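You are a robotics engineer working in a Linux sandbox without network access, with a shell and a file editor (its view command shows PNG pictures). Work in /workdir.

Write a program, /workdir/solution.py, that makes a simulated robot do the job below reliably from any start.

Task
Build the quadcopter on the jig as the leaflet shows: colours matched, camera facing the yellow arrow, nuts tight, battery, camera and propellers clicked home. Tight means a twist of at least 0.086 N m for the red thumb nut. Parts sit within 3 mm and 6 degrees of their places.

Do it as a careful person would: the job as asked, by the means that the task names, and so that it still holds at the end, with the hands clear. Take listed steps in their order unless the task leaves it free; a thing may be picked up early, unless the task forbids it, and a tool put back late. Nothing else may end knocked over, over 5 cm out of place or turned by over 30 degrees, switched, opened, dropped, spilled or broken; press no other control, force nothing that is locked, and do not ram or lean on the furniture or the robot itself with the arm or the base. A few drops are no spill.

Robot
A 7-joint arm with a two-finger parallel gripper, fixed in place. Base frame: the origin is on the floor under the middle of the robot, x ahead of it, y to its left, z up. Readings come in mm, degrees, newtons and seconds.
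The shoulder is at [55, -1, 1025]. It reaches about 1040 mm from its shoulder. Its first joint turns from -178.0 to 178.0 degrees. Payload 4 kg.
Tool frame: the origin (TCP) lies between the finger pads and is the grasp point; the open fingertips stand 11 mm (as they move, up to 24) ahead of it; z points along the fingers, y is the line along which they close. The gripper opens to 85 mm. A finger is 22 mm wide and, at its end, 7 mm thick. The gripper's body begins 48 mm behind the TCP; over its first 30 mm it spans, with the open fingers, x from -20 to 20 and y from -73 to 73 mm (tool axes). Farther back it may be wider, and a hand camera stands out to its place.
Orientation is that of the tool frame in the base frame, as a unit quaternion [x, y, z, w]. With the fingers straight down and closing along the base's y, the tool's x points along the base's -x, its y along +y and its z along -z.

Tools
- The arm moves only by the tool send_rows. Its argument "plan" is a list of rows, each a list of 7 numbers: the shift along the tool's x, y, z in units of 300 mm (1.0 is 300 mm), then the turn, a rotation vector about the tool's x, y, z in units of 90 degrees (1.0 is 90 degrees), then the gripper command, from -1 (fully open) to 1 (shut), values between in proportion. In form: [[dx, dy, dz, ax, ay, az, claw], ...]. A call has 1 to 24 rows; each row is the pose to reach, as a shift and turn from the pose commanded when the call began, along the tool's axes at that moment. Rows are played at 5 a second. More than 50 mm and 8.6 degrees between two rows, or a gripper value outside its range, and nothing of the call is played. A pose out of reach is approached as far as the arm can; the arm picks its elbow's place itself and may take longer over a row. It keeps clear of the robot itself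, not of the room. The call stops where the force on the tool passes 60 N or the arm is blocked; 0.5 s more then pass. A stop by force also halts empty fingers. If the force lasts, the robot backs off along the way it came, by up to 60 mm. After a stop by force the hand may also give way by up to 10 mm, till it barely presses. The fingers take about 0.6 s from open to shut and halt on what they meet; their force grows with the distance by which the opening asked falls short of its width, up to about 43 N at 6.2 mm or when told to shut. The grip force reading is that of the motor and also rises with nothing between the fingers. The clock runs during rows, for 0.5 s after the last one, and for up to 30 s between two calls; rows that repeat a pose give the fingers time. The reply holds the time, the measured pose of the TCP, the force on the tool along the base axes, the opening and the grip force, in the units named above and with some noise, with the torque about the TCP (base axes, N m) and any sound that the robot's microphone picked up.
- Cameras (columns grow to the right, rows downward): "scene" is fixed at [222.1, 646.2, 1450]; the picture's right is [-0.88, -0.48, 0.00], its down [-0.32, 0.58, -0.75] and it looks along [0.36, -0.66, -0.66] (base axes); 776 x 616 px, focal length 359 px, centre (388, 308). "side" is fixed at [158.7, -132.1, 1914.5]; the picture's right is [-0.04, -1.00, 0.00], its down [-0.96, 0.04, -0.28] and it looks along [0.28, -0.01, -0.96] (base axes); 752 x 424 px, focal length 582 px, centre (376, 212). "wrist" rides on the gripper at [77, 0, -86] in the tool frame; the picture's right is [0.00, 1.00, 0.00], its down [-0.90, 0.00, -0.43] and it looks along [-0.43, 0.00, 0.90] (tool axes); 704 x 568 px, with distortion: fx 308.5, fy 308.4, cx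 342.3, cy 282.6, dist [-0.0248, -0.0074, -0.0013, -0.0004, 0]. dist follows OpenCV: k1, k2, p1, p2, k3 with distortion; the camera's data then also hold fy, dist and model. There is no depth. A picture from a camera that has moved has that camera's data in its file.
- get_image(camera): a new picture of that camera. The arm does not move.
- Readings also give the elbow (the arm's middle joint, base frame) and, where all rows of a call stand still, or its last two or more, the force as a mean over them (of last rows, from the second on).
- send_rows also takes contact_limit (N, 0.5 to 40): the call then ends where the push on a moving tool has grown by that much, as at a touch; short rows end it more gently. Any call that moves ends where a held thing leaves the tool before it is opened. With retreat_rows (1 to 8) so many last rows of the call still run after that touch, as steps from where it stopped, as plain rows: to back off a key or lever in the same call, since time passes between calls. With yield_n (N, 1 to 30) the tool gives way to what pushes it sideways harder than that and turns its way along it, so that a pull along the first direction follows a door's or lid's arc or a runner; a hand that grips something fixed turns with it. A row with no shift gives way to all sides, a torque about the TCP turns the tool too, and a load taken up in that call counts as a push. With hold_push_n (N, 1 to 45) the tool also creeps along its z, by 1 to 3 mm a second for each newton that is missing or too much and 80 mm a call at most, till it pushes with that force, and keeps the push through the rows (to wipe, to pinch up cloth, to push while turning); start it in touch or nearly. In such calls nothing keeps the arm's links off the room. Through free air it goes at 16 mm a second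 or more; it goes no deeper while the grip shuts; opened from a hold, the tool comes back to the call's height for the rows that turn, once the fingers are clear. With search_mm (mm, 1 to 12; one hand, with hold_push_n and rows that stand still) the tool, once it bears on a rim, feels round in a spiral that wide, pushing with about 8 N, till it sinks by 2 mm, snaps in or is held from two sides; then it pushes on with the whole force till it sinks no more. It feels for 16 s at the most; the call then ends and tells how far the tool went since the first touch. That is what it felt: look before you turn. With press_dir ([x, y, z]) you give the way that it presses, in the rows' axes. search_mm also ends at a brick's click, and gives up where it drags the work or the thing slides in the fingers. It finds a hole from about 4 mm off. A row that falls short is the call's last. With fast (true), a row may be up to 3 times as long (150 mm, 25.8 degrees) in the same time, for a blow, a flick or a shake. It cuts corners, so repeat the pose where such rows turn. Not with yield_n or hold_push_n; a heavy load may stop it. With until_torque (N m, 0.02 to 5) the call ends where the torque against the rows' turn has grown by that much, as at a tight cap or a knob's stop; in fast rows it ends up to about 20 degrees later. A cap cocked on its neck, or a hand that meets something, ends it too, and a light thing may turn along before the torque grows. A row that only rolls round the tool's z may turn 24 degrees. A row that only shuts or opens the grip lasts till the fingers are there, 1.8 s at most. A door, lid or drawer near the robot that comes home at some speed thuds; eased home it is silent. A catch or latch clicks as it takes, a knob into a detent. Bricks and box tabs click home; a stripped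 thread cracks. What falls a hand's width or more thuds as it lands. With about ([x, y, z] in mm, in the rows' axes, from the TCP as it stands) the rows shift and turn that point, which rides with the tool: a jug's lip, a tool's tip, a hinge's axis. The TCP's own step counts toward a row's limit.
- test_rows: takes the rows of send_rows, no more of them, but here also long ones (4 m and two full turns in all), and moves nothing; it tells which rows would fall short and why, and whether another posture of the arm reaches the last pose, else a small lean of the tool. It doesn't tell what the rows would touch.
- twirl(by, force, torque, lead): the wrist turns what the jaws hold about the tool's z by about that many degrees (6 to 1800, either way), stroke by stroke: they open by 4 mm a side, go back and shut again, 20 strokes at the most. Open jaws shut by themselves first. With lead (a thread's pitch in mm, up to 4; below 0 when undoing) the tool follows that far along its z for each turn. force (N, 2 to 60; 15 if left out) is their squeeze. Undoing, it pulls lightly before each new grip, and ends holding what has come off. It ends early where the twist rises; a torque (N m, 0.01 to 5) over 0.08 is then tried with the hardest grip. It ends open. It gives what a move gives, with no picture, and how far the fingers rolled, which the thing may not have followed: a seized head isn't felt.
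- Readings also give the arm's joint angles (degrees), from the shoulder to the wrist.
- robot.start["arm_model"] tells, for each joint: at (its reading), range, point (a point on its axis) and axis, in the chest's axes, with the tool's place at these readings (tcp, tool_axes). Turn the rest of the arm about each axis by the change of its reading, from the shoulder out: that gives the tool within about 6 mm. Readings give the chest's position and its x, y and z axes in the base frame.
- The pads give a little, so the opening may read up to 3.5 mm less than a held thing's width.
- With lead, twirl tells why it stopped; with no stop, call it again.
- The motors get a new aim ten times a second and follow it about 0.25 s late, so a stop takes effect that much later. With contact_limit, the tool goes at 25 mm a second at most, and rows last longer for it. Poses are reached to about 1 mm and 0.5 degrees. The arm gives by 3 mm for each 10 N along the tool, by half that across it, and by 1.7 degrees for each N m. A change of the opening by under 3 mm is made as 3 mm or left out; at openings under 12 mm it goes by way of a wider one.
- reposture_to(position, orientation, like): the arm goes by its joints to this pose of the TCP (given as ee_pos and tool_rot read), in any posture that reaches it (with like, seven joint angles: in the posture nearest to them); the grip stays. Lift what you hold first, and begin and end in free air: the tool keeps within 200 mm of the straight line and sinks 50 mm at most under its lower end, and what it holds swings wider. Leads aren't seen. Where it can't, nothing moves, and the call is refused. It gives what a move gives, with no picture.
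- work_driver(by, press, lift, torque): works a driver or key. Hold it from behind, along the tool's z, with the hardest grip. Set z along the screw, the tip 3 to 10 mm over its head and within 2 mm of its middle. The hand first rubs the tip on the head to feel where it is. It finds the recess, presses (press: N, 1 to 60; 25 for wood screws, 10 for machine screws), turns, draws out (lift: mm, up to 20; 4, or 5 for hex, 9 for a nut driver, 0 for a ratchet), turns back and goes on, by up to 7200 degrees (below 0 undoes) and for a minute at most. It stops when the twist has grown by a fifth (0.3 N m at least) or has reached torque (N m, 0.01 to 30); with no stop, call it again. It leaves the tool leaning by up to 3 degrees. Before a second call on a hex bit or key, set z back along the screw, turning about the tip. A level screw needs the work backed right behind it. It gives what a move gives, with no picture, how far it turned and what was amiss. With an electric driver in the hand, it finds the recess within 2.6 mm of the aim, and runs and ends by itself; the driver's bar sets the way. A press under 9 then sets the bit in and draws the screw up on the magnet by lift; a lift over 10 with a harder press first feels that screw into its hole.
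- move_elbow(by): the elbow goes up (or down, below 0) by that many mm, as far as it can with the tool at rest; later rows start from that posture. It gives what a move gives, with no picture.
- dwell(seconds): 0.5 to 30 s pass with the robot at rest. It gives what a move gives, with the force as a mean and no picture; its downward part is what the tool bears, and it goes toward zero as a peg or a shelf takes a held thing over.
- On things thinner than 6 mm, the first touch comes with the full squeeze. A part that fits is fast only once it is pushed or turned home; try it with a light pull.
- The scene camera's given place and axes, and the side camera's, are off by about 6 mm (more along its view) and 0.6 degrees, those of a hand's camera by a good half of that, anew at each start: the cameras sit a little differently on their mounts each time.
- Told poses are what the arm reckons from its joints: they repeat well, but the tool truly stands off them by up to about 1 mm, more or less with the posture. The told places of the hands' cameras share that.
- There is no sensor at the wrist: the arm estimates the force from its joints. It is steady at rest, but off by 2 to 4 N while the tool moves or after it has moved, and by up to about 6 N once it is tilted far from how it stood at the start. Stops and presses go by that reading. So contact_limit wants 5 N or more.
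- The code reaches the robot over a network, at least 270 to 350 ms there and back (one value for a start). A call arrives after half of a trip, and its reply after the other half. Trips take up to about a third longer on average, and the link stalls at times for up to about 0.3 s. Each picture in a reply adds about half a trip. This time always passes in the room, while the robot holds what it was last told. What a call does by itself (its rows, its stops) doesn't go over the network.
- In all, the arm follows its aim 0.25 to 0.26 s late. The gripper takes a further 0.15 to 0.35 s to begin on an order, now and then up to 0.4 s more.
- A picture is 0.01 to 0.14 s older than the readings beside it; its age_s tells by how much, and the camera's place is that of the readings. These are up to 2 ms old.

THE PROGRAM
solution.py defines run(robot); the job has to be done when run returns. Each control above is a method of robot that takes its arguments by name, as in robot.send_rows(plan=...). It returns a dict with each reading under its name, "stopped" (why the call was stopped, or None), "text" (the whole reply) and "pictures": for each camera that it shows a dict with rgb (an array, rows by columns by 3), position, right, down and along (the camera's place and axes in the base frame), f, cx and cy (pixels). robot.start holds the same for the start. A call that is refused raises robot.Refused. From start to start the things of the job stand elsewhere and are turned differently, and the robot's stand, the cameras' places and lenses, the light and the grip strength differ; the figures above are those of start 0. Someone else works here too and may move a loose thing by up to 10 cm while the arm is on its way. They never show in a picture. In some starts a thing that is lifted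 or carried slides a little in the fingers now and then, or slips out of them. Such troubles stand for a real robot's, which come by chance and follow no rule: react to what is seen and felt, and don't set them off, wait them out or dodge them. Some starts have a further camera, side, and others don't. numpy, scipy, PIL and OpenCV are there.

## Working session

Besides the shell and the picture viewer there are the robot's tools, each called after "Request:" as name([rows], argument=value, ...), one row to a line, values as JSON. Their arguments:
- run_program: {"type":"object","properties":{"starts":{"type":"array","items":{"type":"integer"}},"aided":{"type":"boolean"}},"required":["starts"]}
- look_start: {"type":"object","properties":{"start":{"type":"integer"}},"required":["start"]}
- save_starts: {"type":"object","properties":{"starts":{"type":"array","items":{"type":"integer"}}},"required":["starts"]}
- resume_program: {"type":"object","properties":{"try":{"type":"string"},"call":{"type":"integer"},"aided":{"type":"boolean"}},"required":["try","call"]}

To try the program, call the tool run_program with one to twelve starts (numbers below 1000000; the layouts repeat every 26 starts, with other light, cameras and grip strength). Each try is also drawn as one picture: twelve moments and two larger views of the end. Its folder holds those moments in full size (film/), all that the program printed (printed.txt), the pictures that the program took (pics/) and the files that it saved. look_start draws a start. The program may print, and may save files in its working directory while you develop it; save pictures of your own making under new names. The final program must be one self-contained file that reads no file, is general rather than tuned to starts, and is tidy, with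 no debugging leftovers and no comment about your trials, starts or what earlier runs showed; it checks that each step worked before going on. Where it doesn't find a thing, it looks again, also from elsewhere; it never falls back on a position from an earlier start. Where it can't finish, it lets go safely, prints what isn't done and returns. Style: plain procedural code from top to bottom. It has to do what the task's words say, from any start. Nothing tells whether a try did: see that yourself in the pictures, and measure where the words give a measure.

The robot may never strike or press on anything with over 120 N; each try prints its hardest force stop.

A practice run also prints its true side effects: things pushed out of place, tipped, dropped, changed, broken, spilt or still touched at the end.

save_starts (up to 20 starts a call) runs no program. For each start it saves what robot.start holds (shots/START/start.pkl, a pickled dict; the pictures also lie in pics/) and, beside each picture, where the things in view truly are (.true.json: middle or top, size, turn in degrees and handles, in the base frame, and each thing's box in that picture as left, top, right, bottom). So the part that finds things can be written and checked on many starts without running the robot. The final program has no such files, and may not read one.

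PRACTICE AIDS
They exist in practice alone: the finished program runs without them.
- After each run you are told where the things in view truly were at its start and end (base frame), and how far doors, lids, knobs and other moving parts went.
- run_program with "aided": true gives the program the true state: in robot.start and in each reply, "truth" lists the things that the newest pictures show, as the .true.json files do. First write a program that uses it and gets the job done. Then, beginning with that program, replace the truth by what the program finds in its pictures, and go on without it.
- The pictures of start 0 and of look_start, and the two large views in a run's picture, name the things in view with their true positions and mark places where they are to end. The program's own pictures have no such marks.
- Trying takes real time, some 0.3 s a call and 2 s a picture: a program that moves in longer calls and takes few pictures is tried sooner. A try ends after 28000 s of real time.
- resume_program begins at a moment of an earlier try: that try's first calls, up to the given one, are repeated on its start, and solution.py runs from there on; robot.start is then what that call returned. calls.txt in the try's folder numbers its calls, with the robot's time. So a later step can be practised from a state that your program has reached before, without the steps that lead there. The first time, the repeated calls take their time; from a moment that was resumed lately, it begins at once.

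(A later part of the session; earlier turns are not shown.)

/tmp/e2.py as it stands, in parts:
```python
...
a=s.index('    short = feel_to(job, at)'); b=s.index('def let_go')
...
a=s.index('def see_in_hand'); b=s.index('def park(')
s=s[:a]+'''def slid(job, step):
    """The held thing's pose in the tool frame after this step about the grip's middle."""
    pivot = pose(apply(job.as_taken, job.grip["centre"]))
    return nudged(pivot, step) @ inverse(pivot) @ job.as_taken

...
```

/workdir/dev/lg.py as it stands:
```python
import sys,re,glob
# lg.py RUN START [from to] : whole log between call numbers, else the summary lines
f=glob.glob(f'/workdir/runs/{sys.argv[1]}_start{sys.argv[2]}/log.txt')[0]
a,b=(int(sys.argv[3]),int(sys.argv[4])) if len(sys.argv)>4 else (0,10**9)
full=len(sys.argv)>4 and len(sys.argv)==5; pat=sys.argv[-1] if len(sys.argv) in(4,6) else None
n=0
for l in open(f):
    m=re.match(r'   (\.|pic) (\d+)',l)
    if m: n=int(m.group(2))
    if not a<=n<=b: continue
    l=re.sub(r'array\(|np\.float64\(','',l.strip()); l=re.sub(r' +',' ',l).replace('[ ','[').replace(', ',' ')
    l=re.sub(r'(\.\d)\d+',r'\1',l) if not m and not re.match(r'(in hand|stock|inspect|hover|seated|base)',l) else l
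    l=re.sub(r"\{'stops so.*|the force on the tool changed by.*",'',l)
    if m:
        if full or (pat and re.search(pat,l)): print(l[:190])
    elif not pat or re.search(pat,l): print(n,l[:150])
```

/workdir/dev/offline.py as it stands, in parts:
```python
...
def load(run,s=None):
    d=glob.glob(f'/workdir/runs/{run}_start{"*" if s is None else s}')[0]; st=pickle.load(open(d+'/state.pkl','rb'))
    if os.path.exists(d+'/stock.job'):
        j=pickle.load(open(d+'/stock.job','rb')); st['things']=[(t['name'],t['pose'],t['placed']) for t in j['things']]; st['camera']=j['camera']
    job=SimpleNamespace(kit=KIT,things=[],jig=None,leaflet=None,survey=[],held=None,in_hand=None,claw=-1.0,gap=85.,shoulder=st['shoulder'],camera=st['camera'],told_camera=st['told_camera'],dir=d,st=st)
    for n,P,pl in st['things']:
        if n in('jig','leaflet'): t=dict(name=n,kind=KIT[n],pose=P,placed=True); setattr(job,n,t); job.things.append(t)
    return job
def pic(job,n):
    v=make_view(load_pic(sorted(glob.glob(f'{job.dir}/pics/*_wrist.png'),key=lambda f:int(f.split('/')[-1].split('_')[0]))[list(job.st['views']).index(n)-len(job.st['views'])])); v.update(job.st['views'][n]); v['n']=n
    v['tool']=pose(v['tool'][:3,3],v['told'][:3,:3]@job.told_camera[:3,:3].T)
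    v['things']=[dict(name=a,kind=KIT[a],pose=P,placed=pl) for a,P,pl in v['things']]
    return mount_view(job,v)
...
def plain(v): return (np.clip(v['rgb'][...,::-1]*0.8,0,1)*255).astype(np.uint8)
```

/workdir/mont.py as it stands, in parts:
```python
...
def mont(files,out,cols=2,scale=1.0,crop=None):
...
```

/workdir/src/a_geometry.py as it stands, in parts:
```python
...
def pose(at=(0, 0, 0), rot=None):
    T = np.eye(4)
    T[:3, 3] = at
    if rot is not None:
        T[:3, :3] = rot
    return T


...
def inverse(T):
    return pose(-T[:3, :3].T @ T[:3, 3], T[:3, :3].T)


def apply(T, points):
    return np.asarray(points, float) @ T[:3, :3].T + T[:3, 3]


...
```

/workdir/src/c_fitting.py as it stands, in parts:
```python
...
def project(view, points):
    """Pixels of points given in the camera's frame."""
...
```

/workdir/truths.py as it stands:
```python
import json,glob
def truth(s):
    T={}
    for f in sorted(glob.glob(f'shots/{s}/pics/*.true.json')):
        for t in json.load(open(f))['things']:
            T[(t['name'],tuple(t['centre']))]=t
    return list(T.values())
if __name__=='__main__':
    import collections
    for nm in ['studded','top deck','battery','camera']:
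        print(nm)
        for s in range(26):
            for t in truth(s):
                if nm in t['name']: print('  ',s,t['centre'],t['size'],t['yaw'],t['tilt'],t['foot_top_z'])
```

```bash
cd /workdir && for s in 130 131 136 146 138 154 145 152; do echo "=== $s"; python dev/lg.py 026 $s "DROP|TROUBLE" | cut -c1-110 | uniq -f1 -c | head -28; done
```

```text
=== 130
      1 142 DROP green arm 1 18 [389.7 84.7 800.1] [229.4 71.3 50.4]
      1 144 TROUBLE the green arm slipped out of the fingers
      1 173 TROUBLE the green arm isn't where it was
      1 286 DROP deck 1 7 [462.0 -174.7 809.5] [-29.8 -2.0 59.7]
      1 288 TROUBLE the deck slipped out of the fingers
      1 424 DROP nut 2 12 [583.2 106.8 807.0] [252.3 -122.0 57.3]
      1 426 TROUBLE the nut slipped out of the fingers
      1 448 TROUBLE the nut isn't where it was
      1 463 DROP nut 10 16 [452.1 -30.2 807.0] [114.6 8.4 57.3]
      1 465 TROUBLE the nut slipped out of the fingers
      1 529 TROUBLE the nut has moved
      1 560 TROUBLE no free way
      1 588 TROUBLE the nut has moved
=== 131
      1 109 DROP orange arm 14 18 [363.9 329.2 820.0] [20.4 69.7 70.4]
      1 111 TROUBLE the orange arm slipped out of the fingers
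      1 242 DROP deck 14 18 [484.3 336.8 822.5] [-59.1 -20.9 72.9]
      1 244 TROUBLE the deck slipped out of the fingers
      1 576 DROP orange propeller 3 11 [514.9 250.8 813.8] [-141.6 18.0 64.2]
      1 578 TROUBLE the orange propeller slipped out of the fingers
     13 595 TROUBLE there is no way to move the orange propeller
=== 136
      1 60 DROP plate 2 14 [508.5 94.4 793.8] [-147.1 84.5 43.9 ]
      1 62 TROUBLE the plate slipped out of the fingers
      1 119 DROP green arm 2 8 [349.2 368.0 800.0] [158.8 3.6 50.1]
      1 121 TROUBLE the green arm slipped out of the fingers
      1 172 DROP orange arm 4 18 [400.5 420.1 800.1 ] [159.4 -69.4 50.2]
      1 174 TROUBLE the orange arm slipped out of the fingers
      1 241 TROUBLE the green arm slipped out of the fingers
      1 320 DROP deck 10 18 [606.2 161.0 802.5] [-169.2 -31.6 52.6]
      1 322 TROUBLE the deck slipped out of the fingers
      1 541 DROP battery 7 11 [410.6 290.0 813.1] [60.3 15.3 63.2]
      1 543 TROUBLE the battery slipped out of the fingers
      1 641 DROP green propeller 4 14 [580.4 78.1 824.0] [-209.5 45.2 74.0]
      1 643 TROUBLE the green propeller slipped out of the fingers
      1 671 TROUBLE the green propeller isn't where it was
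      1 691 DROP green propeller 7 16 [598.6 153.0 824.7] [-169.4 -20.6 74.8]
      1 693 TROUBLE the green propeller slipped out of the fingers
      1 721 TROUBLE the green propeller isn't where it was
      1 802 DROP orange propeller 10 18 [685.4 74.8 805.1] [-286.1 -26.6 55.1]
      1 804 TROUBLE the orange propeller slipped out of the fingers
      4 830 TROUBLE the part doesn't sit in the fingers as it should
      2 929 TROUBLE the orange propeller isn't home
      1 982 TROUBLE the part doesn't sit in the fingers as it should
      1 1017 TROUBLE the orange propeller isn't home
      5 1038 TROUBLE the part doesn't sit in the fingers as it should
=== 146
      1 143 DROP green arm 2 18 [184.7 604.7 800.2] [442.7 51.2 50.5]
      1 145 TROUBLE the green arm slipped out of the fingers
      1 168 TROUBLE the green arm isn't where it was
      1 247 DROP orange arm 0 9 [301.2 472.1 800.1] [266.5 62.9 50.4]
      1 249 TROUBLE the orange arm slipped out of the fingers
      1 311 DROP deck 1 8 [699.4 304.7 820.0] [-133.5 -99.8 70.2]
      1 313 TROUBLE the deck slipped out of the fingers
      1 661 DROP orange propeller 1 18 [771.1 84.7 804.7] [-339.7 5.2 54.8]
      1 663 TROUBLE the orange propeller slipped out of the fingers
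      1 690 TROUBLE the orange propeller isn't where it was
      1 710 DROP orange propeller 5 18 [710.1 82.4 807.8] [-298.1 50.0 58.0]
      1 712 TROUBLE the orange propeller slipped out of the fingers
      1 737 TROUBLE the part doesn't sit in the fingers as it should
      1 773 TROUBLE the orange propeller isn't home
      1 793 TROUBLE the part doesn't sit in the fingers as it should
      2 834 TROUBLE the orange propeller isn't home
      1 890 TROUBLE the part doesn't sit in the fingers as it should
      5 925 TROUBLE the orange propeller isn't home
=== 138
      1 57 DROP plate 0 7 [584.4 71.6 791.4 ] [-167.8 95.0 41.7]
      1 59 TROUBLE the plate slipped out of the fingers
      1 116 DROP green arm 4 8 [438.7 236.3 800.0] [51.6 82.4 50.4]
      1 118 TROUBLE the green arm slipped out of the fingers
      1 145 TROUBLE the green arm isn't where it was
      1 174 TROUBLE the green arm has slid in the fingers
      1 200 DROP green arm 1 9 [428.2 474.8 800.1] [228.4 -78.1 50.5 ]
      1 202 TROUBLE the green arm slipped out of the fingers
      1 258 TROUBLE the green arm isn't home
      2 286 TROUBLE the green arm isn't where it was
=== 154
      1 62 DROP plate 3 10 [552.3 152.4 794.8] [-137.5 60.9 45.2]
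      1 64 TROUBLE the plate slipped out of the fingers
      1 177 DROP green arm 6 13 [507.9 477.9 820.9] [124.6 -137. 71.4]
      1 179 TROUBLE the green arm slipped out of the fingers
      1 209 TROUBLE the green arm isn't where it was
      7 310 TROUBLE the arm stopped on its way: None
=== 145
      1 82 DROP green arm 1 11 [494.3 151.4 800.0] [197.1 -35.8 50.4]
      1 84 TROUBLE the green arm slipped out of the fingers
      1 148 DROP orange arm 0 11 [464.9 106.9 800.0] [152.9 -6.1 50.4]
      2 150 TROUBLE the orange arm slipped out of the fingers
      1 233 DROP green arm 3 18 [570.1 114.0 800.1] [159.4 -111.3 50.5]
      1 235 TROUBLE the green arm slipped out of the fingers
      1 311 TROUBLE the nut was in the way
      1 354 DROP deck 7 16 [385.0 -66.1 822.8] [-19.7 74.7 73.2]
      1 356 TROUBLE the deck slipped out of the fingers
      1 576 DROP nut 2 15 [665.6 262.5 807.1] [307.2 -207.7 57.5]
      1 578 TROUBLE the nut slipped out of the fingers
      1 603 TROUBLE the nut isn't where it was
      1 622 TROUBLE the nut slipped out of the fingers
      1 662 DROP nut 4 15 [403.3 246.7 807.0] [293.0 54.6 57.4]
      1 664 TROUBLE the nut slipped out of the fingers
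      1 686 TROUBLE the nut isn't where it was
=== 152
      1 59 DROP plate 1 8 [464.8 152.3 797.1] [-125.2 123.1 47.1]
      1 61 TROUBLE the plate slipped out of the fingers
      1 120 DROP green arm 0 9 [569.7 473.5 800.1 ] [27.9 -177.9 50.2]
      1 122 TROUBLE the green arm slipped out of the fingers
      1 183 DROP orange arm 0 9 [358. 488.6 800.0] [188.3 -38.7 50.1]
      1 185 TROUBLE the orange arm slipped out of the fingers
      1 246 DROP green arm 11 18 [406.2 316.7 819.9] [32.4 48.5 70.0]
      1 248 TROUBLE the green arm slipped out of the fingers
      1 300 DROP orange arm 6 15 [245.3 520.5 800.0] [290.4 18.5 50.2]
      1 302 TROUBLE the orange arm slipped out of the fingers
      1 369 DROP deck 5 17 [738.9 225.3 820.3] [-267.2 -122.4 70.3]
      1 371 TROUBLE the deck slipped out of the fingers
      1 398 TROUBLE the deck isn't where it was
      3 447 TROUBLE no grip on the deck
      1 509 TROUBLE the nut has moved
      1 652 DROP nut 0 13 [210.6 683.7 807.0] [430.5 -72.2 57.2]
      1 654 TROUBLE the nut slipped out of the fingers
      1 678 TROUBLE the nut isn't where it was
      1 762 DROP battery 6 16 [396.7 524.2 833.1] [186.1 -91.2 83.3]
      1 764 TROUBLE the battery slipped out of the fingers
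```

```bash
cd /workdir && python dev/lg.py 026 134 613 646 "inspect|hover|plan|pic|TROUBLE" | cut -c1-170; cat dev/crops.py
```

```text
613 TROUBLE the camera slipped out of the fingers
. 615 set_gap<look_at<inspect 1728.0 [436.9 -174.8 853.5] F [0.1 3.1 0.0] gap 85.1 0.0 q [-53 44 -10 95 -27 67 -14]
pic 617
pic 619
619 inspect camera 0.47 ([80.94 132.67 33.37]) [527.22 -27.15 791.31]) [0.06 -0.02 1. ]))
. 620 set_gap<look_at<inspect 1736.9 [432.0 -94.0 844.7] F [-1.8 0.9 0.1] gap 85.1 0.0 q [-11 22 2 127 4 20 -13]
pic 622
pic 624
624 inspect camera 0.35 ([117.62 -130.75 19.19]) [563.89 -290.57 777.13]) [-0.34 -0.94 -0. ]))
. 625 set_gap<look_at<inspect 1745.5 [453.7 -203.7 858.7] F [0.0 0.5 -0.2] gap 85.1 0.0 q [-46 28 -24 115 22 30 54]
pic 628
pic 630
630 inspect camera 0.59 ([96.27 158.21 0.78]) [542.55 -1.61 758.72]) [0.87 -0.5  0. ]))
. 631 set_gap<look_at<inspect 1774.6 [356.7 -165.0 950.2] F [-1.8 -1.5 -0.9] gap 85.1 0.0 q [-23 4 8 124 -4 41 -49]
pic 633
pic 635
635 inspect camera 0.79 ([0.38 5.36 -8.65]) [542.92 3.75 750.08]) [0.89 -0.47 0. ]))
635 plan camera inf 1500 None
635 plan camera inf 1500 None
635 plan camera 7.9 1155 ((0 4.1 5.1) 2.5 40 50 0 9.8) 3.0) 90)
. 636 travel<pick_up 1788.5 [577.5 -19.4 798.0] F [0.9 1.0 -5.2] gap 85.1 0.1 q [-11 75 -8 34 -6 109 -21]
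pic 637
637 hover camera 0.0 [-0.01 0. -0.08 -0. -0. 0.02] [0. 0. 0. 0. 0. 0.]
637 TROUBLE the camera has moved
. 639 set_gap<look_at<inspect 1791.2 [589.6 -25.9 814.9] F [0.6 1.8 -3.9] gap 85.1 0.1 q [-11 77 -7 26 -6 115 -22]
pic 641
pic 643
643 inspect camera 0.85 ([-0.13 -0.2  0.73]) [542.79 3.55 750.81]) [0.88 -0.47 -0. ]))
643 plan camera inf 1500 None
643 plan camera inf 1500 None
643 plan camera 10.1 1108 ((0 4.1 5.1) 2.5 40 50 0 10.9) 3.0) 90)
. 644 travel<pick_up 1805.4 [576.1 -19.0 798.0] F [1.8 0.0 -3.0] gap 85.1 0.0 q [-11 74 -7 36 -7 108 -21]
pic 645
645 hover camera 0.0 [-0.11 -0.11 -0.81 -0. 0. -0.12] [0. 0. 0. 0. 0. 0.]
645 TROUBLE the camera has moved
# crops.py NAME RUN:START:n ... : close crops round a thing -> view/a.png
import sys; sys.path.insert(0,'/workdir/dev')
from offline import *
name=sys.argv[1]; ims=[]
for a in sys.argv[2:]:
    run,s,ns=a.split(':'); job=load(run,s)
    for n in map(int,ns.split(',')):
        v=pic(job,n)
        ts=[t for t in v['things'] if t['name']==name and t['pose'] is not None]
        P=v['tool']@v['in_hand'] if v['held']==name else min(ts,key=lambda t:np.linalg.norm((t['pose']-v['pose'])[:3,3]))['pose']
        c=project(v,apply(inverse(v['pose']),P[:3,3][None]))[0].astype(int); h=int(308*1.15*KIT[name]['shape']['radius']/np.linalg.norm((P-v['pose'])[:3,3]))+10
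        im=cv2.copyMakeBorder(plain(v),300,300,300,300,0)[300+c[1]-h:300+c[1]+h,300+c[0]-h:300+c[0]+h]
        im=cv2.resize(im,(260,260),interpolation=cv2.INTER_CUBIC); cv2.putText(im,f'{s}:{n}',(4,16),0,0.5,(0,0,255),1); ims.append(im)
mont(ims,'view/a.png',5)
```

```bash
cd /workdir && python dev/lg.py 026 136 804 935 "inspect|hover|plan|hold|TROUBLE|lowered|searched|in hand|grip" | cut -c1-170; echo; python dev/lg.py 026 146 712 835 "inspect|hover|plan|hold|TROUBLE|lowered|searched|in hand|grip" | cut -c1-170
```

```text
. 804 check_hold<travel 2126.4 [618.5 109.7 832.5] F [4.0 -1.7 1.8] gap 0.0 26.4 q [11 46 -1 77 1 57 8]
804 TROUBLE the orange propeller slipped out of the fingers
. 811 set_gap<look_at<inspect 2136.2 [408.7 177.2 869.4] F [0.5 -1.8 0.3] gap 85.2 0.1 q [28 19 0 124 4 26 -12]
815 inspect orange propeller 0.77 ([57.57 -45.04 0.65]) [676.91 64.9  744.67]) [0.1  0.1  0.99]))
. 816 set_gap<look_at<inspect 2143.6 [591.9 47.5 843.8] F [1.3 -0.8 0.5] gap 85.2 0.0 q [2 36 -2 99 0 34 7]
820 inspect orange propeller 0.84 ([-0.31 0.29 1.76]) [676.6  65.19 746.43]) [0.17 0.16 0.97]))
820 plan orange propeller 1.2 1488 ((0 0 0) 2.5 13 0 0 5.7) 0.0) 90)
823 hover orange propeller 0.82 [-0.29 0.13 1.3 -1.93 2.63 0.11] [-0.19 -0.21 -0. -0. -0. -0.11]
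827 grip orange propeller -0.5 12.3 14.1 [-0.4 -0.2 -0.3 -0.0 0.2 0. ]
828 hold orange propeller 0.1 [-0.1 -0.0 -0. 0. 0. -0.5]
. 829 set_gap<let_go<note_hold 2167.3 [680.5 69.0 768.6] F [2.3 -2.1 -0.4] gap 23.1 0.0 q [14 72 13 35 -3 88 -54]
830 TROUBLE the part doesn't sit in the fingers as it should
. 837 set_gap<look_at<inspect 2181.7 [408.2 176.8 868.6] F [2.7 -2.0 -0.4] gap 84.9 0.2 q [23 19 -6 124 9 25 -17]
841 inspect orange propeller 0.9 ([-0.14 -0.34 -2.31]) [675.66 64.46 745.55]) [0.19 0.19 0.96]))
841 plan orange propeller 2.5 1490 ((0 0 0) 2.5 15 0 0 4.0) 0.0) -90)
845 hover orange propeller 0.86 [-0.08 0.07 0.05 0.73 -0.75 -0.11] [-0.28 0.17 0. -0. -0. -0.17]
849 grip orange propeller -0.1 12.3 14.1 [-0.2 -0.2 -0.4 0.0 -0.1 -0.1]
850 hold orange propeller 0.2 [-0.0 -0.0 0. -0. -0. -0.5]
. 851 set_gap<let_go<note_hold 2206.6 [679.3 68.5 768.2] F [3.3 -1.5 1.5] gap 23.1 0.1 q [4 70 -20 42 26 83 116]
852 TROUBLE the part doesn't sit in the fingers as it should
. 860 set_gap<look_at<inspect 2221.6 [407.6 176.8 868.3] F [1.7 -2.4 0.3] gap 85.2 0.0 q [31 19 4 124 2 25 -10]
864 inspect orange propeller 0.88 ([0.29 -0.34 -0.1 ]) [675.45 64.23 745.55]) [0.19 0.2  0.96]))
864 plan orange propeller 4.5 1488 ((0 0 0) 2.5 16 0 0 4.0) 0.0) 90)
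866 hover orange propeller 0.81 [-0.09 0.16 0.03 -0.46 0.2 -0.03] [0.06 0.17 0. 0. 0. 0. ]
870 grip orange propeller -0.0 12.3 14.1 [0.0 0.1 0.0 -0.0 0.1 0.2]
871 hold orange propeller 0.2 [-0.5 -0.0 -0. 0. 0. -0.6]
. 872 set_gap<let_go<note_hold 2241.4 [679.9 69.6 768.5] F [2.0 -1.2 -1.2] gap 23.1 0.1 q [17 70 20 40 -8 84 -47]
873 TROUBLE the part doesn't sit in the fingers as it should
. 880 set_gap<look_at<inspect 2254.1 [408.4 178.1 868.4] F [2.5 -2.9 -1.4] gap 84.9 0.1 q [31 19 3 124 2 25 -10]
884 inspect orange propeller 0.88 ([0.25 0.11 -1.03]) [675.75 64.76 744.51]) [0.18 0.21 0.96]))
884 plan orange propeller 6.3 1492 ((0 0 0) 2.5 12 0 4 4.0) 0.0) -90)
887 hover orange propeller 0.81 [0.06 0.02 0.14 0.78 -0.87 -0.08] [0.15 -0.07 0. -0. -0. -0.13]
891 grip orange propeller 0.1 12.3 14.1 [0.1 0.0 0.1 0.1 0.0 0.2]
892 hold orange propeller 0.2 [0.3 -0.0 0. -0. -0. -0.6]
. 893 set_gap<let_go<note_hold 2276.7 [678.9 68.1 768.2] F [2.5 -0.7 1.5] gap 23.1 0.0 q [1 67 -24 50 29 76 118]
894 TROUBLE the part doesn't sit in the fingers as it should
. 902 set_gap<look_at<inspect 2291.8 [408.3 177.9 867.9] F [2.9 -1.8 1.8] gap 85.2 0.0 q [31 19 3 124 3 25 -12]
906 inspect orange propeller 0.89 ([0.25 -0.04 0.47]) [676.27 64.73 745.11]) [0.13 0.11 0.99]))
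906 plan orange propeller 6.2 1488 ((0 0 0) 2.5 10 0 0 5.2) 0.0) 90)
908 hover orange propeller 0.79 [-0.15 0.04 0.37 0.77 -0.34 0.02] [-0.94 0.31 0. 0. 0. -0.24]
912 grip orange propeller 0.7 12.0 14.1 [0.2 0.3 0.3 0. -0.0 -0.1 ]
913 hold orange propeller 0.3 [0.2 -0.0 -0. 0. -0. -0.3]
918 in hand orange propeller 0.77 [0. -0. 0. 0. -0. -0.]
918 in hand orange propeller 0.85 [0.36 -0.01 -1.53 0.01 1.13 -0.32]
918 in hand orange propeller 0.85 [0.37 -0.01 -1.55 0.01 1.15 -0.32]
920 lowered orange propeller [0. 0.0 -0.2 0.0 0.0 0.0]
929 TROUBLE the orange propeller isn't home

. 712 check_hold<travel 1958.0 [603.6 179.1 836.7] F [0.7 -3.1 -1.1] gap 0.0 34.7 q [16 47 -4 75 3 58 36]
712 TROUBLE the orange propeller slipped out of the fingers
. 719 set_gap<look_at<inspect 1967.7 [471.6 245.0 870.8] F [-1.2 -2.5 -1.0] gap 84.8 0.1 q [36 28 6 108 -2 33 -6]
723 inspect orange propeller 0.85 ([106.7  -72.82 2.28]) [710.41 106.33 746.33]) [-0.07 -0.03 1. ]))
. 724 set_gap<look_at<inspect 1974.3 [578.9 116.9 845.1] F [0.6 -1.7 -0.7] gap 84.8 0.0 q [13 35 2 99 -5 34 10]
728 inspect orange propeller 0.88 ([0.25 -0.39 -0.55]) [710.66 105.94 745.77]) [-0.07 -0.01 1. ]))
728 plan orange propeller 0.5 1492 ((0 0 0) 2.5 4 0 0 6.1) 0.0) 90)
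730 hover orange propeller 0.85 [-0.27 0.08 0.2 0.02 0.12 -0.09] [-0.32 0.02 0. -0. -0. -0.12]
734 grip orange propeller -0.6 12.5 14.1 [0.0 -0.1 -0.1 0.2 -0.1 -0.0]
735 hold orange propeller 0.2 [-0.1 -0.0 -0. -0. -0. -0.5]
. 736 set_gap<let_go<note_hold 1995.0 [708.6 105.7 767.4] F [-0.5 -1.2 0.9] gap 23.1 0.1 q [13 60 10 61 -10 55 -21]
737 TROUBLE the part doesn't sit in the fingers as it should
. 744 set_gap<look_at<inspect 2006.4 [471.6 244.3 871.1] F [-0.7 -2.2 -1.0] gap 85.1 0.0 q [32 28 1 108 2 33 -10]
748 inspect orange propeller 0.87 ([0.34 -0.66 -0.82]) [710.42 105.4  745.15]) [-0.06 -0.  1. ]))
748 plan orange propeller 1.5 1492 ((0 0 0) 2.5 3 0 0 6.1) 0.0) -90)
752 hover orange propeller 0.82 [-0.31 0.35 -0.59 1.65 -0.32 0.27] [0.32 0.64 0. -0. -0. -0.32]
756 grip orange propeller -0.1 12.5 14.1 [-0.2 -0. 0.2 -0.1 -0.2 -0.0]
757 hold orange propeller 0.4 [0.1 -0.0 0. -0. 0. -0.9]
761 in hand orange propeller 0.99 [-0. 0. -0. 0. 0. 0.]
761 in hand orange propeller 0.94 [0.1 0.02 -0.26 0.01 0.59 0.12]
761 in hand orange propeller 0.94 [0.11 0.02 -0.25 0.01 0.61 0.13]
763 lowered orange propeller [-0.3 -0.0 -0.3 0.1 -0.0 -0.2]
773 TROUBLE the orange propeller isn't home
. 780 set_gap<look_at<inspect 2072.8 [471.1 244.6 870.4] F [-0.7 -2.3 -1.0] gap 85.1 0.1 q [48 28 23 109 -18 34 9]
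784 inspect orange propeller 0.89 ([0.03 -0.66 0.74]) [535.07 208.88 790.62]) [-0. 0. 1.]))
784 plan orange propeller 0.5 1488 ((0 0 0) 2.5 0 0 0 6.1) 0.0) -90)
786 hover orange propeller 0.84 [0.14 0.08 0.36 -0. -0. 0.02] [0.15 0.12 0. -0. -0. -0.09]
790 grip orange propeller 0.5 12.5 14.1 [-0.3 0.6 0.4 -0.2 0.0 0.0]
791 hold orange propeller 0.1 [0.2 -0.0 -0. -0. -0. -0.3]
. 792 set_gap<let_go<note_hold 2093.0 [535.0 209.7 813.1] F [-1.8 -2.6 -0.1] gap 23.1 0.1 q [27 43 5 89 -4 48 71]
793 TROUBLE the part doesn't sit in the fingers as it should
. 800 set_gap<look_at<inspect 2105.3 [470.7 245.4 870.4] F [-0.5 -3.0 -0.7] gap 85.1 0.1 q [48 28 23 109 -18 34 9]
805 inspect orange propeller 0.87 ([0.15 0.16 -0.08]) [535.13 209.23 790.9 ]) [0. 0. 1.]))
805 plan orange propeller 0.9 1494 ((0 0 0) 2.5 0 0 0 6.1) 0.0) 90)
810 hover orange propeller 0.81 [-0.06 -0. 0.05 0. 0. -0.07] [-0.1 -0.06 0. 0. 0. -0.16]
814 grip orange propeller -0.3 12.5 14.1 [-0.2 -0.2 0.0 0.0 0.2 -0.0]
815 hold orange propeller 0.3 [-0.0 -0.0 -0. -0. -0. -1.0]
821 in hand orange propeller 0.94 [-0. 0. -0. 0. 0. -0.]
821 in hand orange propeller 0.94 [-0.05 0.02 -0.06 0. 0.05 -0.03]
821 in hand orange propeller 0.93 [-0.05 0.02 -0.05 0. 0.07 -0.03]
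823 lowered orange propeller [-0.4 -0.2 10.6 0.0 -0.1 0.0]
824 searched orange propeller [-1.2 -2.3 0.4 0.9 -0.5 0.1]
834 TROUBLE the orange propeller isn't home
```

```bash
cd /workdir && python dev/crops.py "orange propeller" 026:136:820,823,828,913,918 026:146:728,730,735,757,786 && python dev/lg.py 026 146 761 774 | cut -c1-170
```

```text
pic 761
761 in hand orange propeller 0.99 [-0. 0. -0. 0. 0. 0.]
761 in hand orange propeller 0.94 [0.1 0.02 -0.26 0.01 0.59 0.12]
761 in hand orange propeller 0.94 [0.11 0.02 -0.25 0.01 0.61 0.13]
761 base jig 0.83 [-0.15 -0. -0. 0. -0. 0. ]
. 762 move<lower_onto 2038.4 [535.3 208.9 831.2] F [-0.4 -2.1 1.1] gap 12.5 47.0 q [27 41 6 88 -5 51 70]
. 763 feel_to<lower_onto 2040.5 [534.9 209.0 812.1] F [-1.7 -3.2 3.0] gap 12.5 46.5 q [27 43 5 89 -5 48 70]
763 lowered orange propeller [-0.3 -0.0 -0.3 0.1 -0.0 -0.2]
. 764 press<click_home<fit_part 2043.4 [534.9 209.0 812.1] F [-4.4 -4.3 11.8] gap 12.5 46.4 q [27 43 5 90 -5 48 70]
. 765 press<click_home<fit_part 2046.3 [534.9 209.2 811.8] F [-8.0 -5.9 22.4] gap 12.5 46.4 q [27 43 5 90 -5 48 70]
. 766 press<click_home<fit_part 2049.2 [535.0 209.3 811.7] F [-11.0 -7.2 32.9] gap 12.5 47.3 q [27 43 5 90 -5 48 70]
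. 767 press<click_home<fit_part 2052.2 [535.1 209.4 811.7] F [-14.4 -8.7 43.9] gap 12.5 46.4 q [27 43 5 90 -5 48 70]
. 768 ease_off<let_go<click_home 2053.7 [535.0 209.5 811.7] F [-8.8 -5.0 25.9] gap 12.5 46.8 q [27 43 5 90 -5 48 70]
. 769 ease_off<let_go<click_home 2055.2 [535.0 209.5 811.7] F [-5.7 -3.5 15.3] gap 12.5 46.7 q [27 43 5 90 -4 48 70]
. 770 ease_off<let_go<click_home 2056.7 [535.0 209.5 811.7] F [-4.5 -3.0 11.8] gap 12.5 47.2 q [27 43 5 90 -4 48 70]
. 771 ease_off<let_go<click_home 2058.3 [535.0 209.5 811.8] F [-3.9 -2.7 10.0] gap 12.5 46.7 q [27 43 5 90 -4 48 70]
. 772 set_gap<let_go<click_home 2060.2 [534.7 209.1 811.7] F [-1.0 -2.6 -1.4] gap 23.1 0.1 q [27 43 5 90 -4 48 70]
. 773 draw_back<let_go 2062.0 [535.4 208.5 845.2] F [-2.4 -1.7 -1.8] gap 23.1 0.1 q [27 40 5 88 -4 53 69]
773 TROUBLE the orange propeller isn't home
. 774 recover<build 2063.1 [535.4 208.6 845.2] F [-2.4 -1.6 -1.8] gap 23.1 0.1 q [27 40 5 88 -4 53 69]
```

View /workdir/view/a.png

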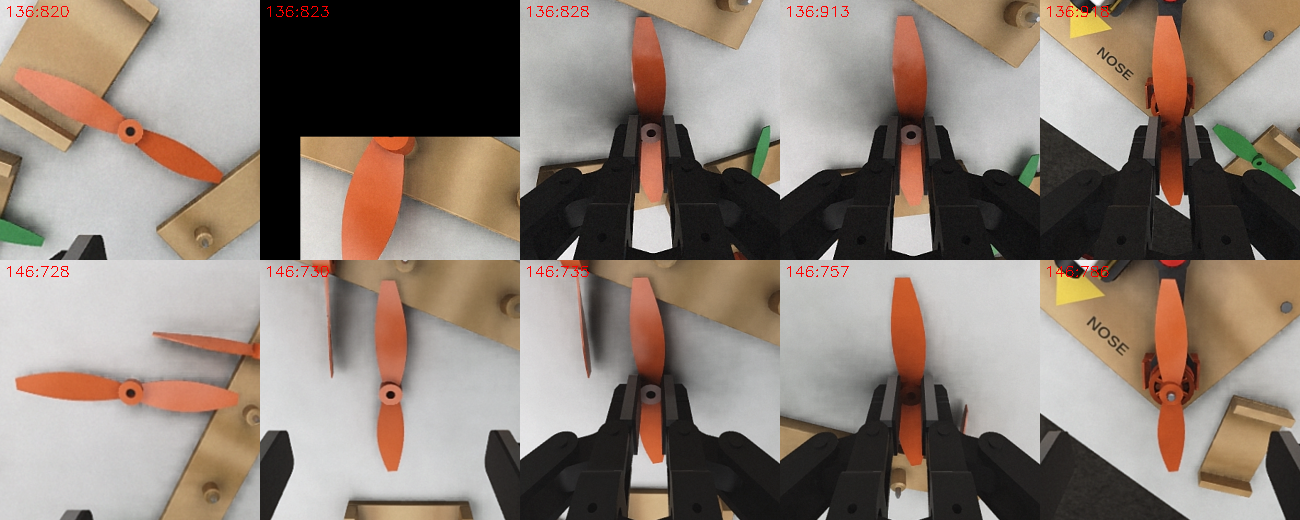

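```bash
cd /workdir && python dev/lg.py 026 146 560 712 "inspect|hover|hold|lowered|STEP|DROP" | cut -c1-150; python dev/lg.py 026 136 620 804 "inspect|hover|hold|lowered|STEP|DROP" | cut -c1-150; python dev/lg.py 024 118 "hold.*prop|lowered.*prop"
```

```text
560 hold camera 0.8 [0.1 0.0 0. 0. 0. -0. ]
568 STEP 11 camera (2205 229)
. 569 set_gap<look_at<inspect 1703.4 [106.7 554.0 803.9] F [-1.1 -1.7 -1.7] gap 85.1 0.1 q [91 44 -2 91 23 40 -80]
574 inspect camera 0.86 ([0.81 0.08 0.7 ]) [117.83 555.78 750.62]) [0.86 0.51 -0. ]))
579 hover camera 0.84 [-0.31 -0.02 -0.62 -0. 0. -0.02] [-0.2 0.27 -0. -0. 0. -0.37]
584 hold camera 0.7 [0.1 0.0 0. 0. -0. -0.0]
593 lowered camera [-0.1 0.1 6.4 0.1 -0.1 0.1]
609 STEP 12 camera (2339 232)
. 615 set_gap<look_at<inspect 1797.6 [343.1 342.0 869.9] F [-0.3 0.0 -1.2] gap 85.1 0.1 q [62 24 14 115 -8 30 -1]
619 inspect green propeller 0.87 ([-0.12 -1.15 2.4 ]) [814.02 120.54 764.64]) [-0. 0. 1.]))
622 hover green propeller 0.88 [-0.35 0.4 -0.64 -0. -0. 0.04] [-0.65 0.7 -0. -0. -0. -0.02]
627 hold green propeller 0.6 [1.1 0.0 0. -0. -0. 0.1]
633 lowered green propeller [0.5 0.3 1.5 0.2 -0.0 0.0]
642 STEP 13 green propeller (2423 234)
. 648 set_gap<look_at<inspect 1853.2 [514.7 144.0 870.9] F [-0.7 -2.8 -2.2] gap 85.1 0.0 q [16 27 -1 108 -2 33 9]
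652 inspect orange propeller 0.93 ([0.29 -0.01 -0.57]) [777.3  75.72 763.54]) [-0. 0. 1.]))
654 hover orange propeller 0.92 [-0.07 0.33 0.46 0. 0. 0.03] [0.08 0.32 0. 0. 0. 0.01]
659 hold orange propeller 0.8 [0.2 0.0 0. -0. 0. 0.7]
661 DROP orange propeller 1 18 [771.1 84.7 804.7] [-339.7 5.2 54.8]
. 663 check_hold<travel 1881.1 [639.0 182.0 836.9] F [-1.0 -2.8 -2.3] gap 0.0 34.5 q [15 50 -2 69 0 59 29]
. 670 set_gap<look_at<inspect 1890.8 [471.1 245.2 870.1] F [-0.6 -1.6 -2.0] gap 85.1 0.1 q [35 28 5 108 -2 33 -6]
674 inspect orange propeller 0.11 ([111.77 -53.94 20.44]) [751.34 129.11 764.72]) [-0. 0. 1.]))
. 675 set_gap<look_at<inspect 1897.0 [614.0 121.0 845.3] F [-0.8 -2.3 -0.2] gap 85.1 0.0 q [13 39 2 92 -5 37 10]
679 inspect orange propeller 0.19 ([98.39 -44.02 14.78]) [737.96 139.03 759.07]) [-0. 0. 1.]))
. 680 set_gap<look_at<inspect 1904.9 [560.0 158.9 837.0] F [-0.9 -3.0 -2.6] gap 85.1 0.0 q [9 36 -13 101 14 32 58]
685 inspect orange propeller 0.25 ([164.5  -78.95 17.25]) [804.07 104.1  761.54]) [-0. 0. 1.]))
. 686 set_gap<look_at<inspect 1915.5 [643.8 203.0 970.0] F [-1.3 -1.2 -1.7] gap 85.1 0.1 q [31 38 22 70 -16 63 -51]
690 inspect orange propeller 0.12 ([114.36 -56.7  9.17]) [753.93 126.35 753.45]) [0. -0. 1.]))
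. 697 set_gap<look_at<inspect 1930.4 [471.2 244.7 870.6] F [-1.6 -2.4 -0.7] gap 85.1 0.0 q [34 27 3 108 0 32 -8]
701 inspect orange propeller 0.92 ([0.2  0.42 0.8 ]) [740.67 31.12 764.66]) [-0. 0. 1.]))
703 hover orange propeller 0.89 [-0. -0.04 -0.66 0. 0. 0.03] [0.02 -0.04 0. 0. 0. 0.03]
708 hold orange propeller 0.8 [0.0 0.0 0. 0. 0. 0.2]
710 DROP orange propeller 5 18 [710.1 82.4 807.8] [-298.1 50.0 58.0]
. 712 check_hold<travel 1958.0 [603.6 179.1 836.7] F [0.7 -3.1 -1.1] gap 0.0 34.7 q [16 47 -4 75 3 58 36]
621 STEP 12 camera (2345 176)
. 627 set_gap<look_at<inspect 1827.9 [278.6 271.0 868.5] F [2.0 -1.3 -0.3] gap 85.2 0.3 q [62 15 11 131 -3 22 -7]
631 inspect green propeller 0.93 ([-0.13 -0.62 0.81]) [698.49 -12.78 764.2 ]) [0. -0. 1.]))
634 hover green propeller 0.92 [-0.11 0.06 -0.2 0. 0. -0.01] [-0.4 0.51 0. 0. 0. -0.08]
639 hold green propeller 0.8 [-0.0 0.0 -0. -0. -0. -0.2]
641 DROP green propeller 4 14 [580.4 78.1 824.0] [-209.5 45.2 74.0]
. 643 check_hold<travel 1859.1 [345.3 260.0 838.2] F [1.4 -1.3 0.3] gap 0.0 28.0 q [40 28 -3 115 2 37 -44]
. 650 set_gap<look_at<inspect 1869.8 [352.8 190.7 868.4] F [0.6 0.4 0.3] gap 85.2 0.1 q [16 16 -18 130 8 23 3]
654 inspect green propeller 0.0 False
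. 655 set_gap<look_at<inspect 1875.8 [279.8 274.1 843.0] F [1.5 -0.1 -0.6] gap 85.2 0.1 q [49 19 -5 132 14 17 -24]
660 inspect green propeller 0.0 False
. 661 set_gap<look_at<inspect 1884.9 [386.7 250.0 856.5] F [1.8 -1.1 -0.8] gap 85.2 0.0 q [16 25 -26 121 24 26 53]
666 inspect green propeller 0.0 False
. 667 set_gap<look_at<inspect 1895.2 [311.5 173.3 947.1] F [1.5 -1.4 0.1] gap 85.2 0.0 q [34 -1 2 129 -4 40 -47]
671 inspect green propeller 0.0 False
. 678 set_gap<look_at<inspect 1910.1 [352.3 191.4 868.7] F [1.0 0.6 -0.4] gap 85.2 0.0 q [28 15 -3 131 -3 22 14]
682 inspect green propeller 0.93 ([-2.14 -0.91 3.11]) [860.03 51.34 765.05]) [0. -0. 1.]))
684 hover green propeller 0.83 [-0.11 0.28 -1.05 0. 0. 0.07] [-0.05 0.44 0. 0. 0. 0.05]
689 hold green propeller 0.6 [0.8 -0.0 0. -0. 0. -1.0]
691 DROP green propeller 7 16 [598.6 153.0 824.7] [-169.4 -20.6 74.8]
. 693 check_hold<travel 1939.6 [343.3 257.9 841.7] F [2.2 -1.1 0.1] gap 0.0 30.5 q [46 27 5 116 -4 38 -39]
. 700 set_gap<look_at<inspect 1950.1 [353.0 190.4 867.8] F [0.3 0.6 -1.3] gap 84.9 0.0 q [22 16 -10 130 1 22 10]
704 inspect green propeller 0.0 False
. 705 set_gap<look_at<inspect 1956.1 [279.4 272.5 843.5] F [2.6 -2.0 -1.5] gap 84.9 0.0 q [54 19 1 133 6 17 -16]
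710 inspect green propeller 0.0 False
. 711 set_gap<look_at<inspect 1965.5 [385.9 247.4 856.3] F [0.9 -0.6 0.5] gap 84.9 0.1 q [26 23 -13 121 10 24 66]
716 inspect green propeller 0.0 False
. 717 set_gap<look_at<inspect 1976.0 [310.8 170.7 947.2] F [0.6 -0.5 0.4] gap 84.9 0.1 q [49 -1 17 130 -2 40 -48]
721 inspect green propeller 0.0 False
. 756 set_gap<look_at<inspect 2040.7 [20.5 379.8 995.2] F [3.0 -1.3 -1.1] gap 84.9 0.0 q [66 10 -35 108 8 56 -8]
760 inspect green propeller 0.88 ([0.03 -0.48 0.06]) [595.08 160.79 748.77]) [-0.05 -0.16 0.99]))
762 hover green propeller 0.91 [-0.07 -0.01 -0.37 0.49 0.09 -0. ] [-0.52 0.2 0. -0. -0. 0.11]
767 hold green propeller 0.6 [0.5 -0.0 -0. -0. 0. -1.8]
773 lowered green propeller [0.2 -0.0 0.6 0.3 -0.1 0.1]
783 STEP 13 green propeller (2648 190)
. 789 set_gap<look_at<inspect 2098.1 [444.1 71.8 868.3] F [0.1 0.6 0.2] gap 85.2 0.0 q [5 20 -5 124 0 25 10]
793 inspect orange propeller 0.96 ([-1.14 0.24 0.85]) [752.13 9.09 763.78]) [-0. 0. 1.]))
795 hover orange propeller 0.94 [-0.15 0.37 0.22 -0. -0. 0.03] [-0.14 0.2 0. 0. 0. 0.03]
800 hold orange propeller 0.8 [0.6 0. -0. 0. -0. 0.7]
802 DROP orange propeller 10 18 [685.4 74.8 805.1] [-286.1 -26.6 55.1]
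. 804 check_hold<travel 2126.4 [618.5 109.7 832.5] F [4.0 -1.7 1.8] gap 0.0 26.4 q [11 46 -1 77 1 57 8]
478 hold green propeller 0.8 [0.1 0.0 0. -0. -0. -0.1]
485 lowered green propeller [0.1 0.5 12.4 -0. 0.0 -0.0]
514 hold orange propeller 0.7 [0.3 0.0 0. 0. 0. -0.0]
521 lowered orange propeller [0.1 0.0 1.2 -0.0 -0.0 -0.1]
549 hold green propeller 0.8 [0.4 0.0 0. -0. -0. -0.7]
555 lowered green propeller [0.4 0.1 1.2 0.0 -0.2 0.0]
584 hold orange propeller 0.8 [0.3 0.0 -0. 0. -0. 0.2]
591 lowered orange propeller [0.6 0.4 1.2 0.1 -0.0 -0.0]
```

```bash
cd /workdir && cat > /tmp/c.py <<'E'
import sys; sys.path.insert(0,'/workdir/dev')
from offline import *
ims=[]
def crop(run,s,n,name,near=None,r=22):
    job=load(run,s); v=pic(job,n)
    v2=pic(job,n)
    ts=[t for t in v['things'] if t['name']==name and t['pose'] is not None]
    P=v['tool']@v['in_hand'] if v['held']==name else min(ts,key=lambda t:np.linalg.norm((t['pose']-v['pose'])[:3,3]))['pose']
    if near is not None: P=pose(near)
    c=project(v,apply(inverse(v['pose']),P[:3,3][None]))[0].astype(int); h=int(308*r/np.linalg.norm((P-v['pose'])[:3,3]))
    im=cv2.copyMakeBorder(plain(v),300,300,300,300,0)[300+c[1]-h:300+c[1]+h,300+c[0]-h:300+c[0]+h]
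    im=cv2.resize(im,(260,260),interpolation=cv2.INTER_CUBIC); cv2.putText(im,f'{s}:{n}',(4,16),0,0.5,(0,0,255),1); ims.append(im)
o='orange propeller'
crop('026',146,701,o,(740.7,31.1,764.6)); crop('026',146,703,o,(740.7,31.1,764.6)); crop('026',146,708,o); crop('026',136,795,o,(752,9,764)); crop('026',136,800,o)
crop('026',146,728,o,(710.6,106,745.7)); crop('026',146,730,o,(710.6,106,745.7)); crop('026',146,735,o); crop('026',136,823,o,(676.6,65,746)); crop('026',136,828,o)
for n in (703,730): crop('026',146,n,o,(740.7,31.1,764.6) if n==703 else (710.6,106,745.7),70)
for n in (708,735,757): crop('026',146,n,o,None,70)
mont(ims,'view/a.png',5)
E
python /tmp/c.py
```

```text
(no output)
```

View /workdir/view/a.png

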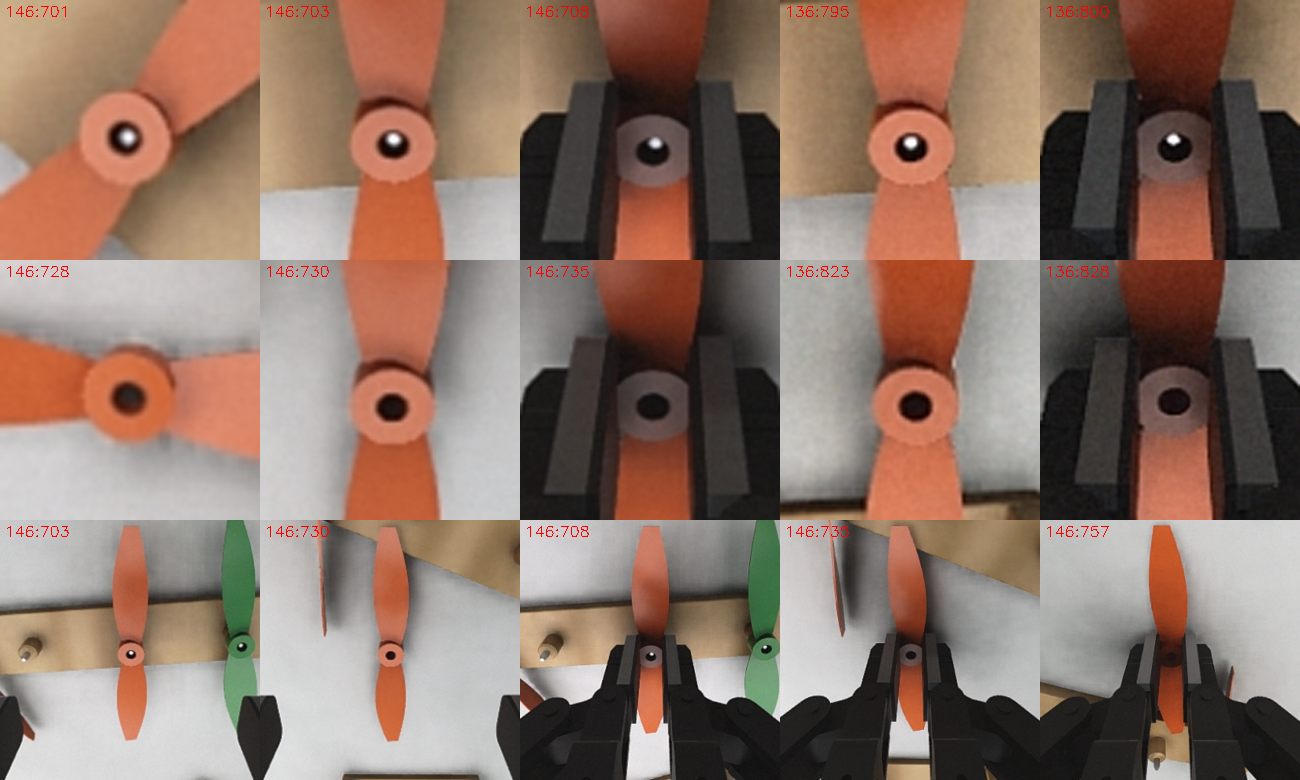

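```bash
cd /workdir && cat > /tmp/c.py <<'E'
import sys; sys.path.insert(0,'/workdir/dev')
from offline import *
ims=[]
job=load('026',146)
for n in (677,679,683,685,699,701,726,728,746):
  try:
    v=pic(job,n); P=pose((757,122,750)); r=80
    c=project(v,apply(inverse(v['pose']),P[:3,3][None]))[0].astype(int); h=int(308*r/np.linalg.norm((P-v['pose'])[:3,3]))
    im=cv2.copyMakeBorder(plain(v),300,300,300,300,0)[300+c[1]-h:300+c[1]+h,300+c[0]-h:300+c[0]+h]
    im=cv2.resize(im,(430,430),interpolation=cv2.INTER_CUBIC); cv2.putText(im,f'{n}',(4,16),0,0.5,(0,0,255),1); ims.append(im)
  except Exception as e: print(n,e)
mont(ims[:6],'view/a.png',3)
E
python /tmp/c.py
```

```text
(no output)
```

View /workdir/view/a.png

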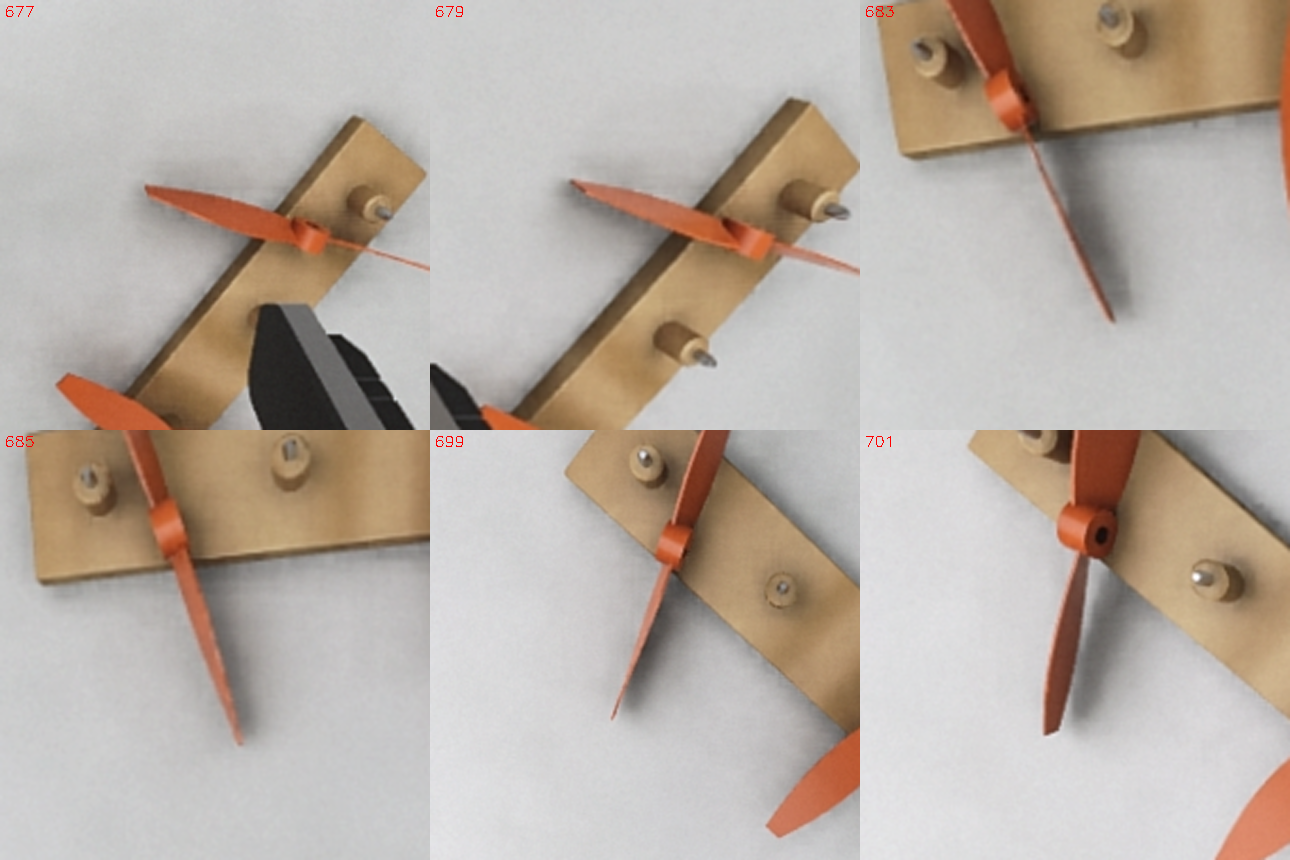

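```bash
cd /workdir && ls runs/026_start146 | head -20; ls runs/026_start146/film | head -30; cat runs/026_start146/printed.txt | tail -5
```

```text
calls.txt
film
film.png
log.txt
pics
printed.txt
solution.py
state.pkl
00_0s.png
01_54s.png
02_146s.png
03_206s.png
04_320s.png
05_511s.png
06_833s.png
07_1126s.png
08_1464s.png
09_1750s.png
10_2154s.png
11_2583s.png
Trying again: the orange propeller isn't home
Trying again: the orange propeller isn't home
Trying again: the orange propeller isn't home
Trying again: the orange propeller isn't home
Not done: the orange propeller can't be fitted. Not fitted: green propeller, orange propeller, orange propeller
```

```bash
cd /workdir && python - <<'E'
import json,glob
for f in sorted(glob.glob('shots/15/**/*.true.json',recursive=True))[:1]:
    d=json.load(open(f))
    print(type(d))
    for t in (d if isinstance(d,list) else d.get('things',d)):
        s=json.dumps(t)
        if 'nut' in s or 'prop' in s: print(s[:420])
E
```

```text
<class 'dict'>
{"name": "red thumb nut", "centre": [717.0, 321.0, 747.0], "size": [18.0, 18.0, 14.0], "yaw": 161.0, "tilt": 0, "foot_top_z": [740.0, 754.0], "box": [246, 343, 256, 352]}
{"name": "red thumb nut", "centre": [289.0, 246.0, 747.0], "size": [18.0, 18.0, 14.0], "yaw": -154.0, "tilt": 180, "foot_top_z": [740.0, 754.0], "box": [440, 438, 452, 450]}
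{"name": "red thumb nut", "centre": [531.0, 7.0, 756.0], "size": [18.0, 18.0, 14.0], "yaw": 35.0, "tilt": 0, "foot_top_z": [749.0, 763.0], "box": [406, 297, 414, 305]}
{"name": "red thumb nut", "centre": [397.0, 115.0, 747.0], "size": [18.0, 18.0, 14.0], "yaw": -171.0, "tilt": 0, "foot_top_z": [740.0, 754.0], "box": [428, 356, 438, 365]}
{"name": "green two-blade propeller", "centre": [362.0, -435.0, 764.0], "size": [127.0, 18.0, 8.0], "yaw": -71.0, "tilt": 0, "foot_top_z": [760.0, 768.0], "box": [542, 230, 549, 254]}
{"name": "orange two-blade propeller", "centre": [418.0, -419.0, 764.0], "size": [127.0, 18.0, 8.0], "yaw": -78.0, "tilt": 0, "foot_top_z": [760.0, 768.0], "box": [519, 227, 530, 248]}
{"name": "green two-blade propeller", "centre": [530.0, -389.0, 764.0], "size": [127.0, 18.0, 8.0], "yaw": -73.0, "tilt": 0, "foot_top_z": [760.0, 768.0], "box": [480, 219, 489, 240]}
{"name": "orange two-blade propeller", "centre": [474.0, -404.0, 764.0], "size": [127.0, 18.0, 8.0], "yaw": -80.0, "tilt": 0, "foot_top_z": [760.0, 768.0], "box": [497, 223, 511, 244]}
```

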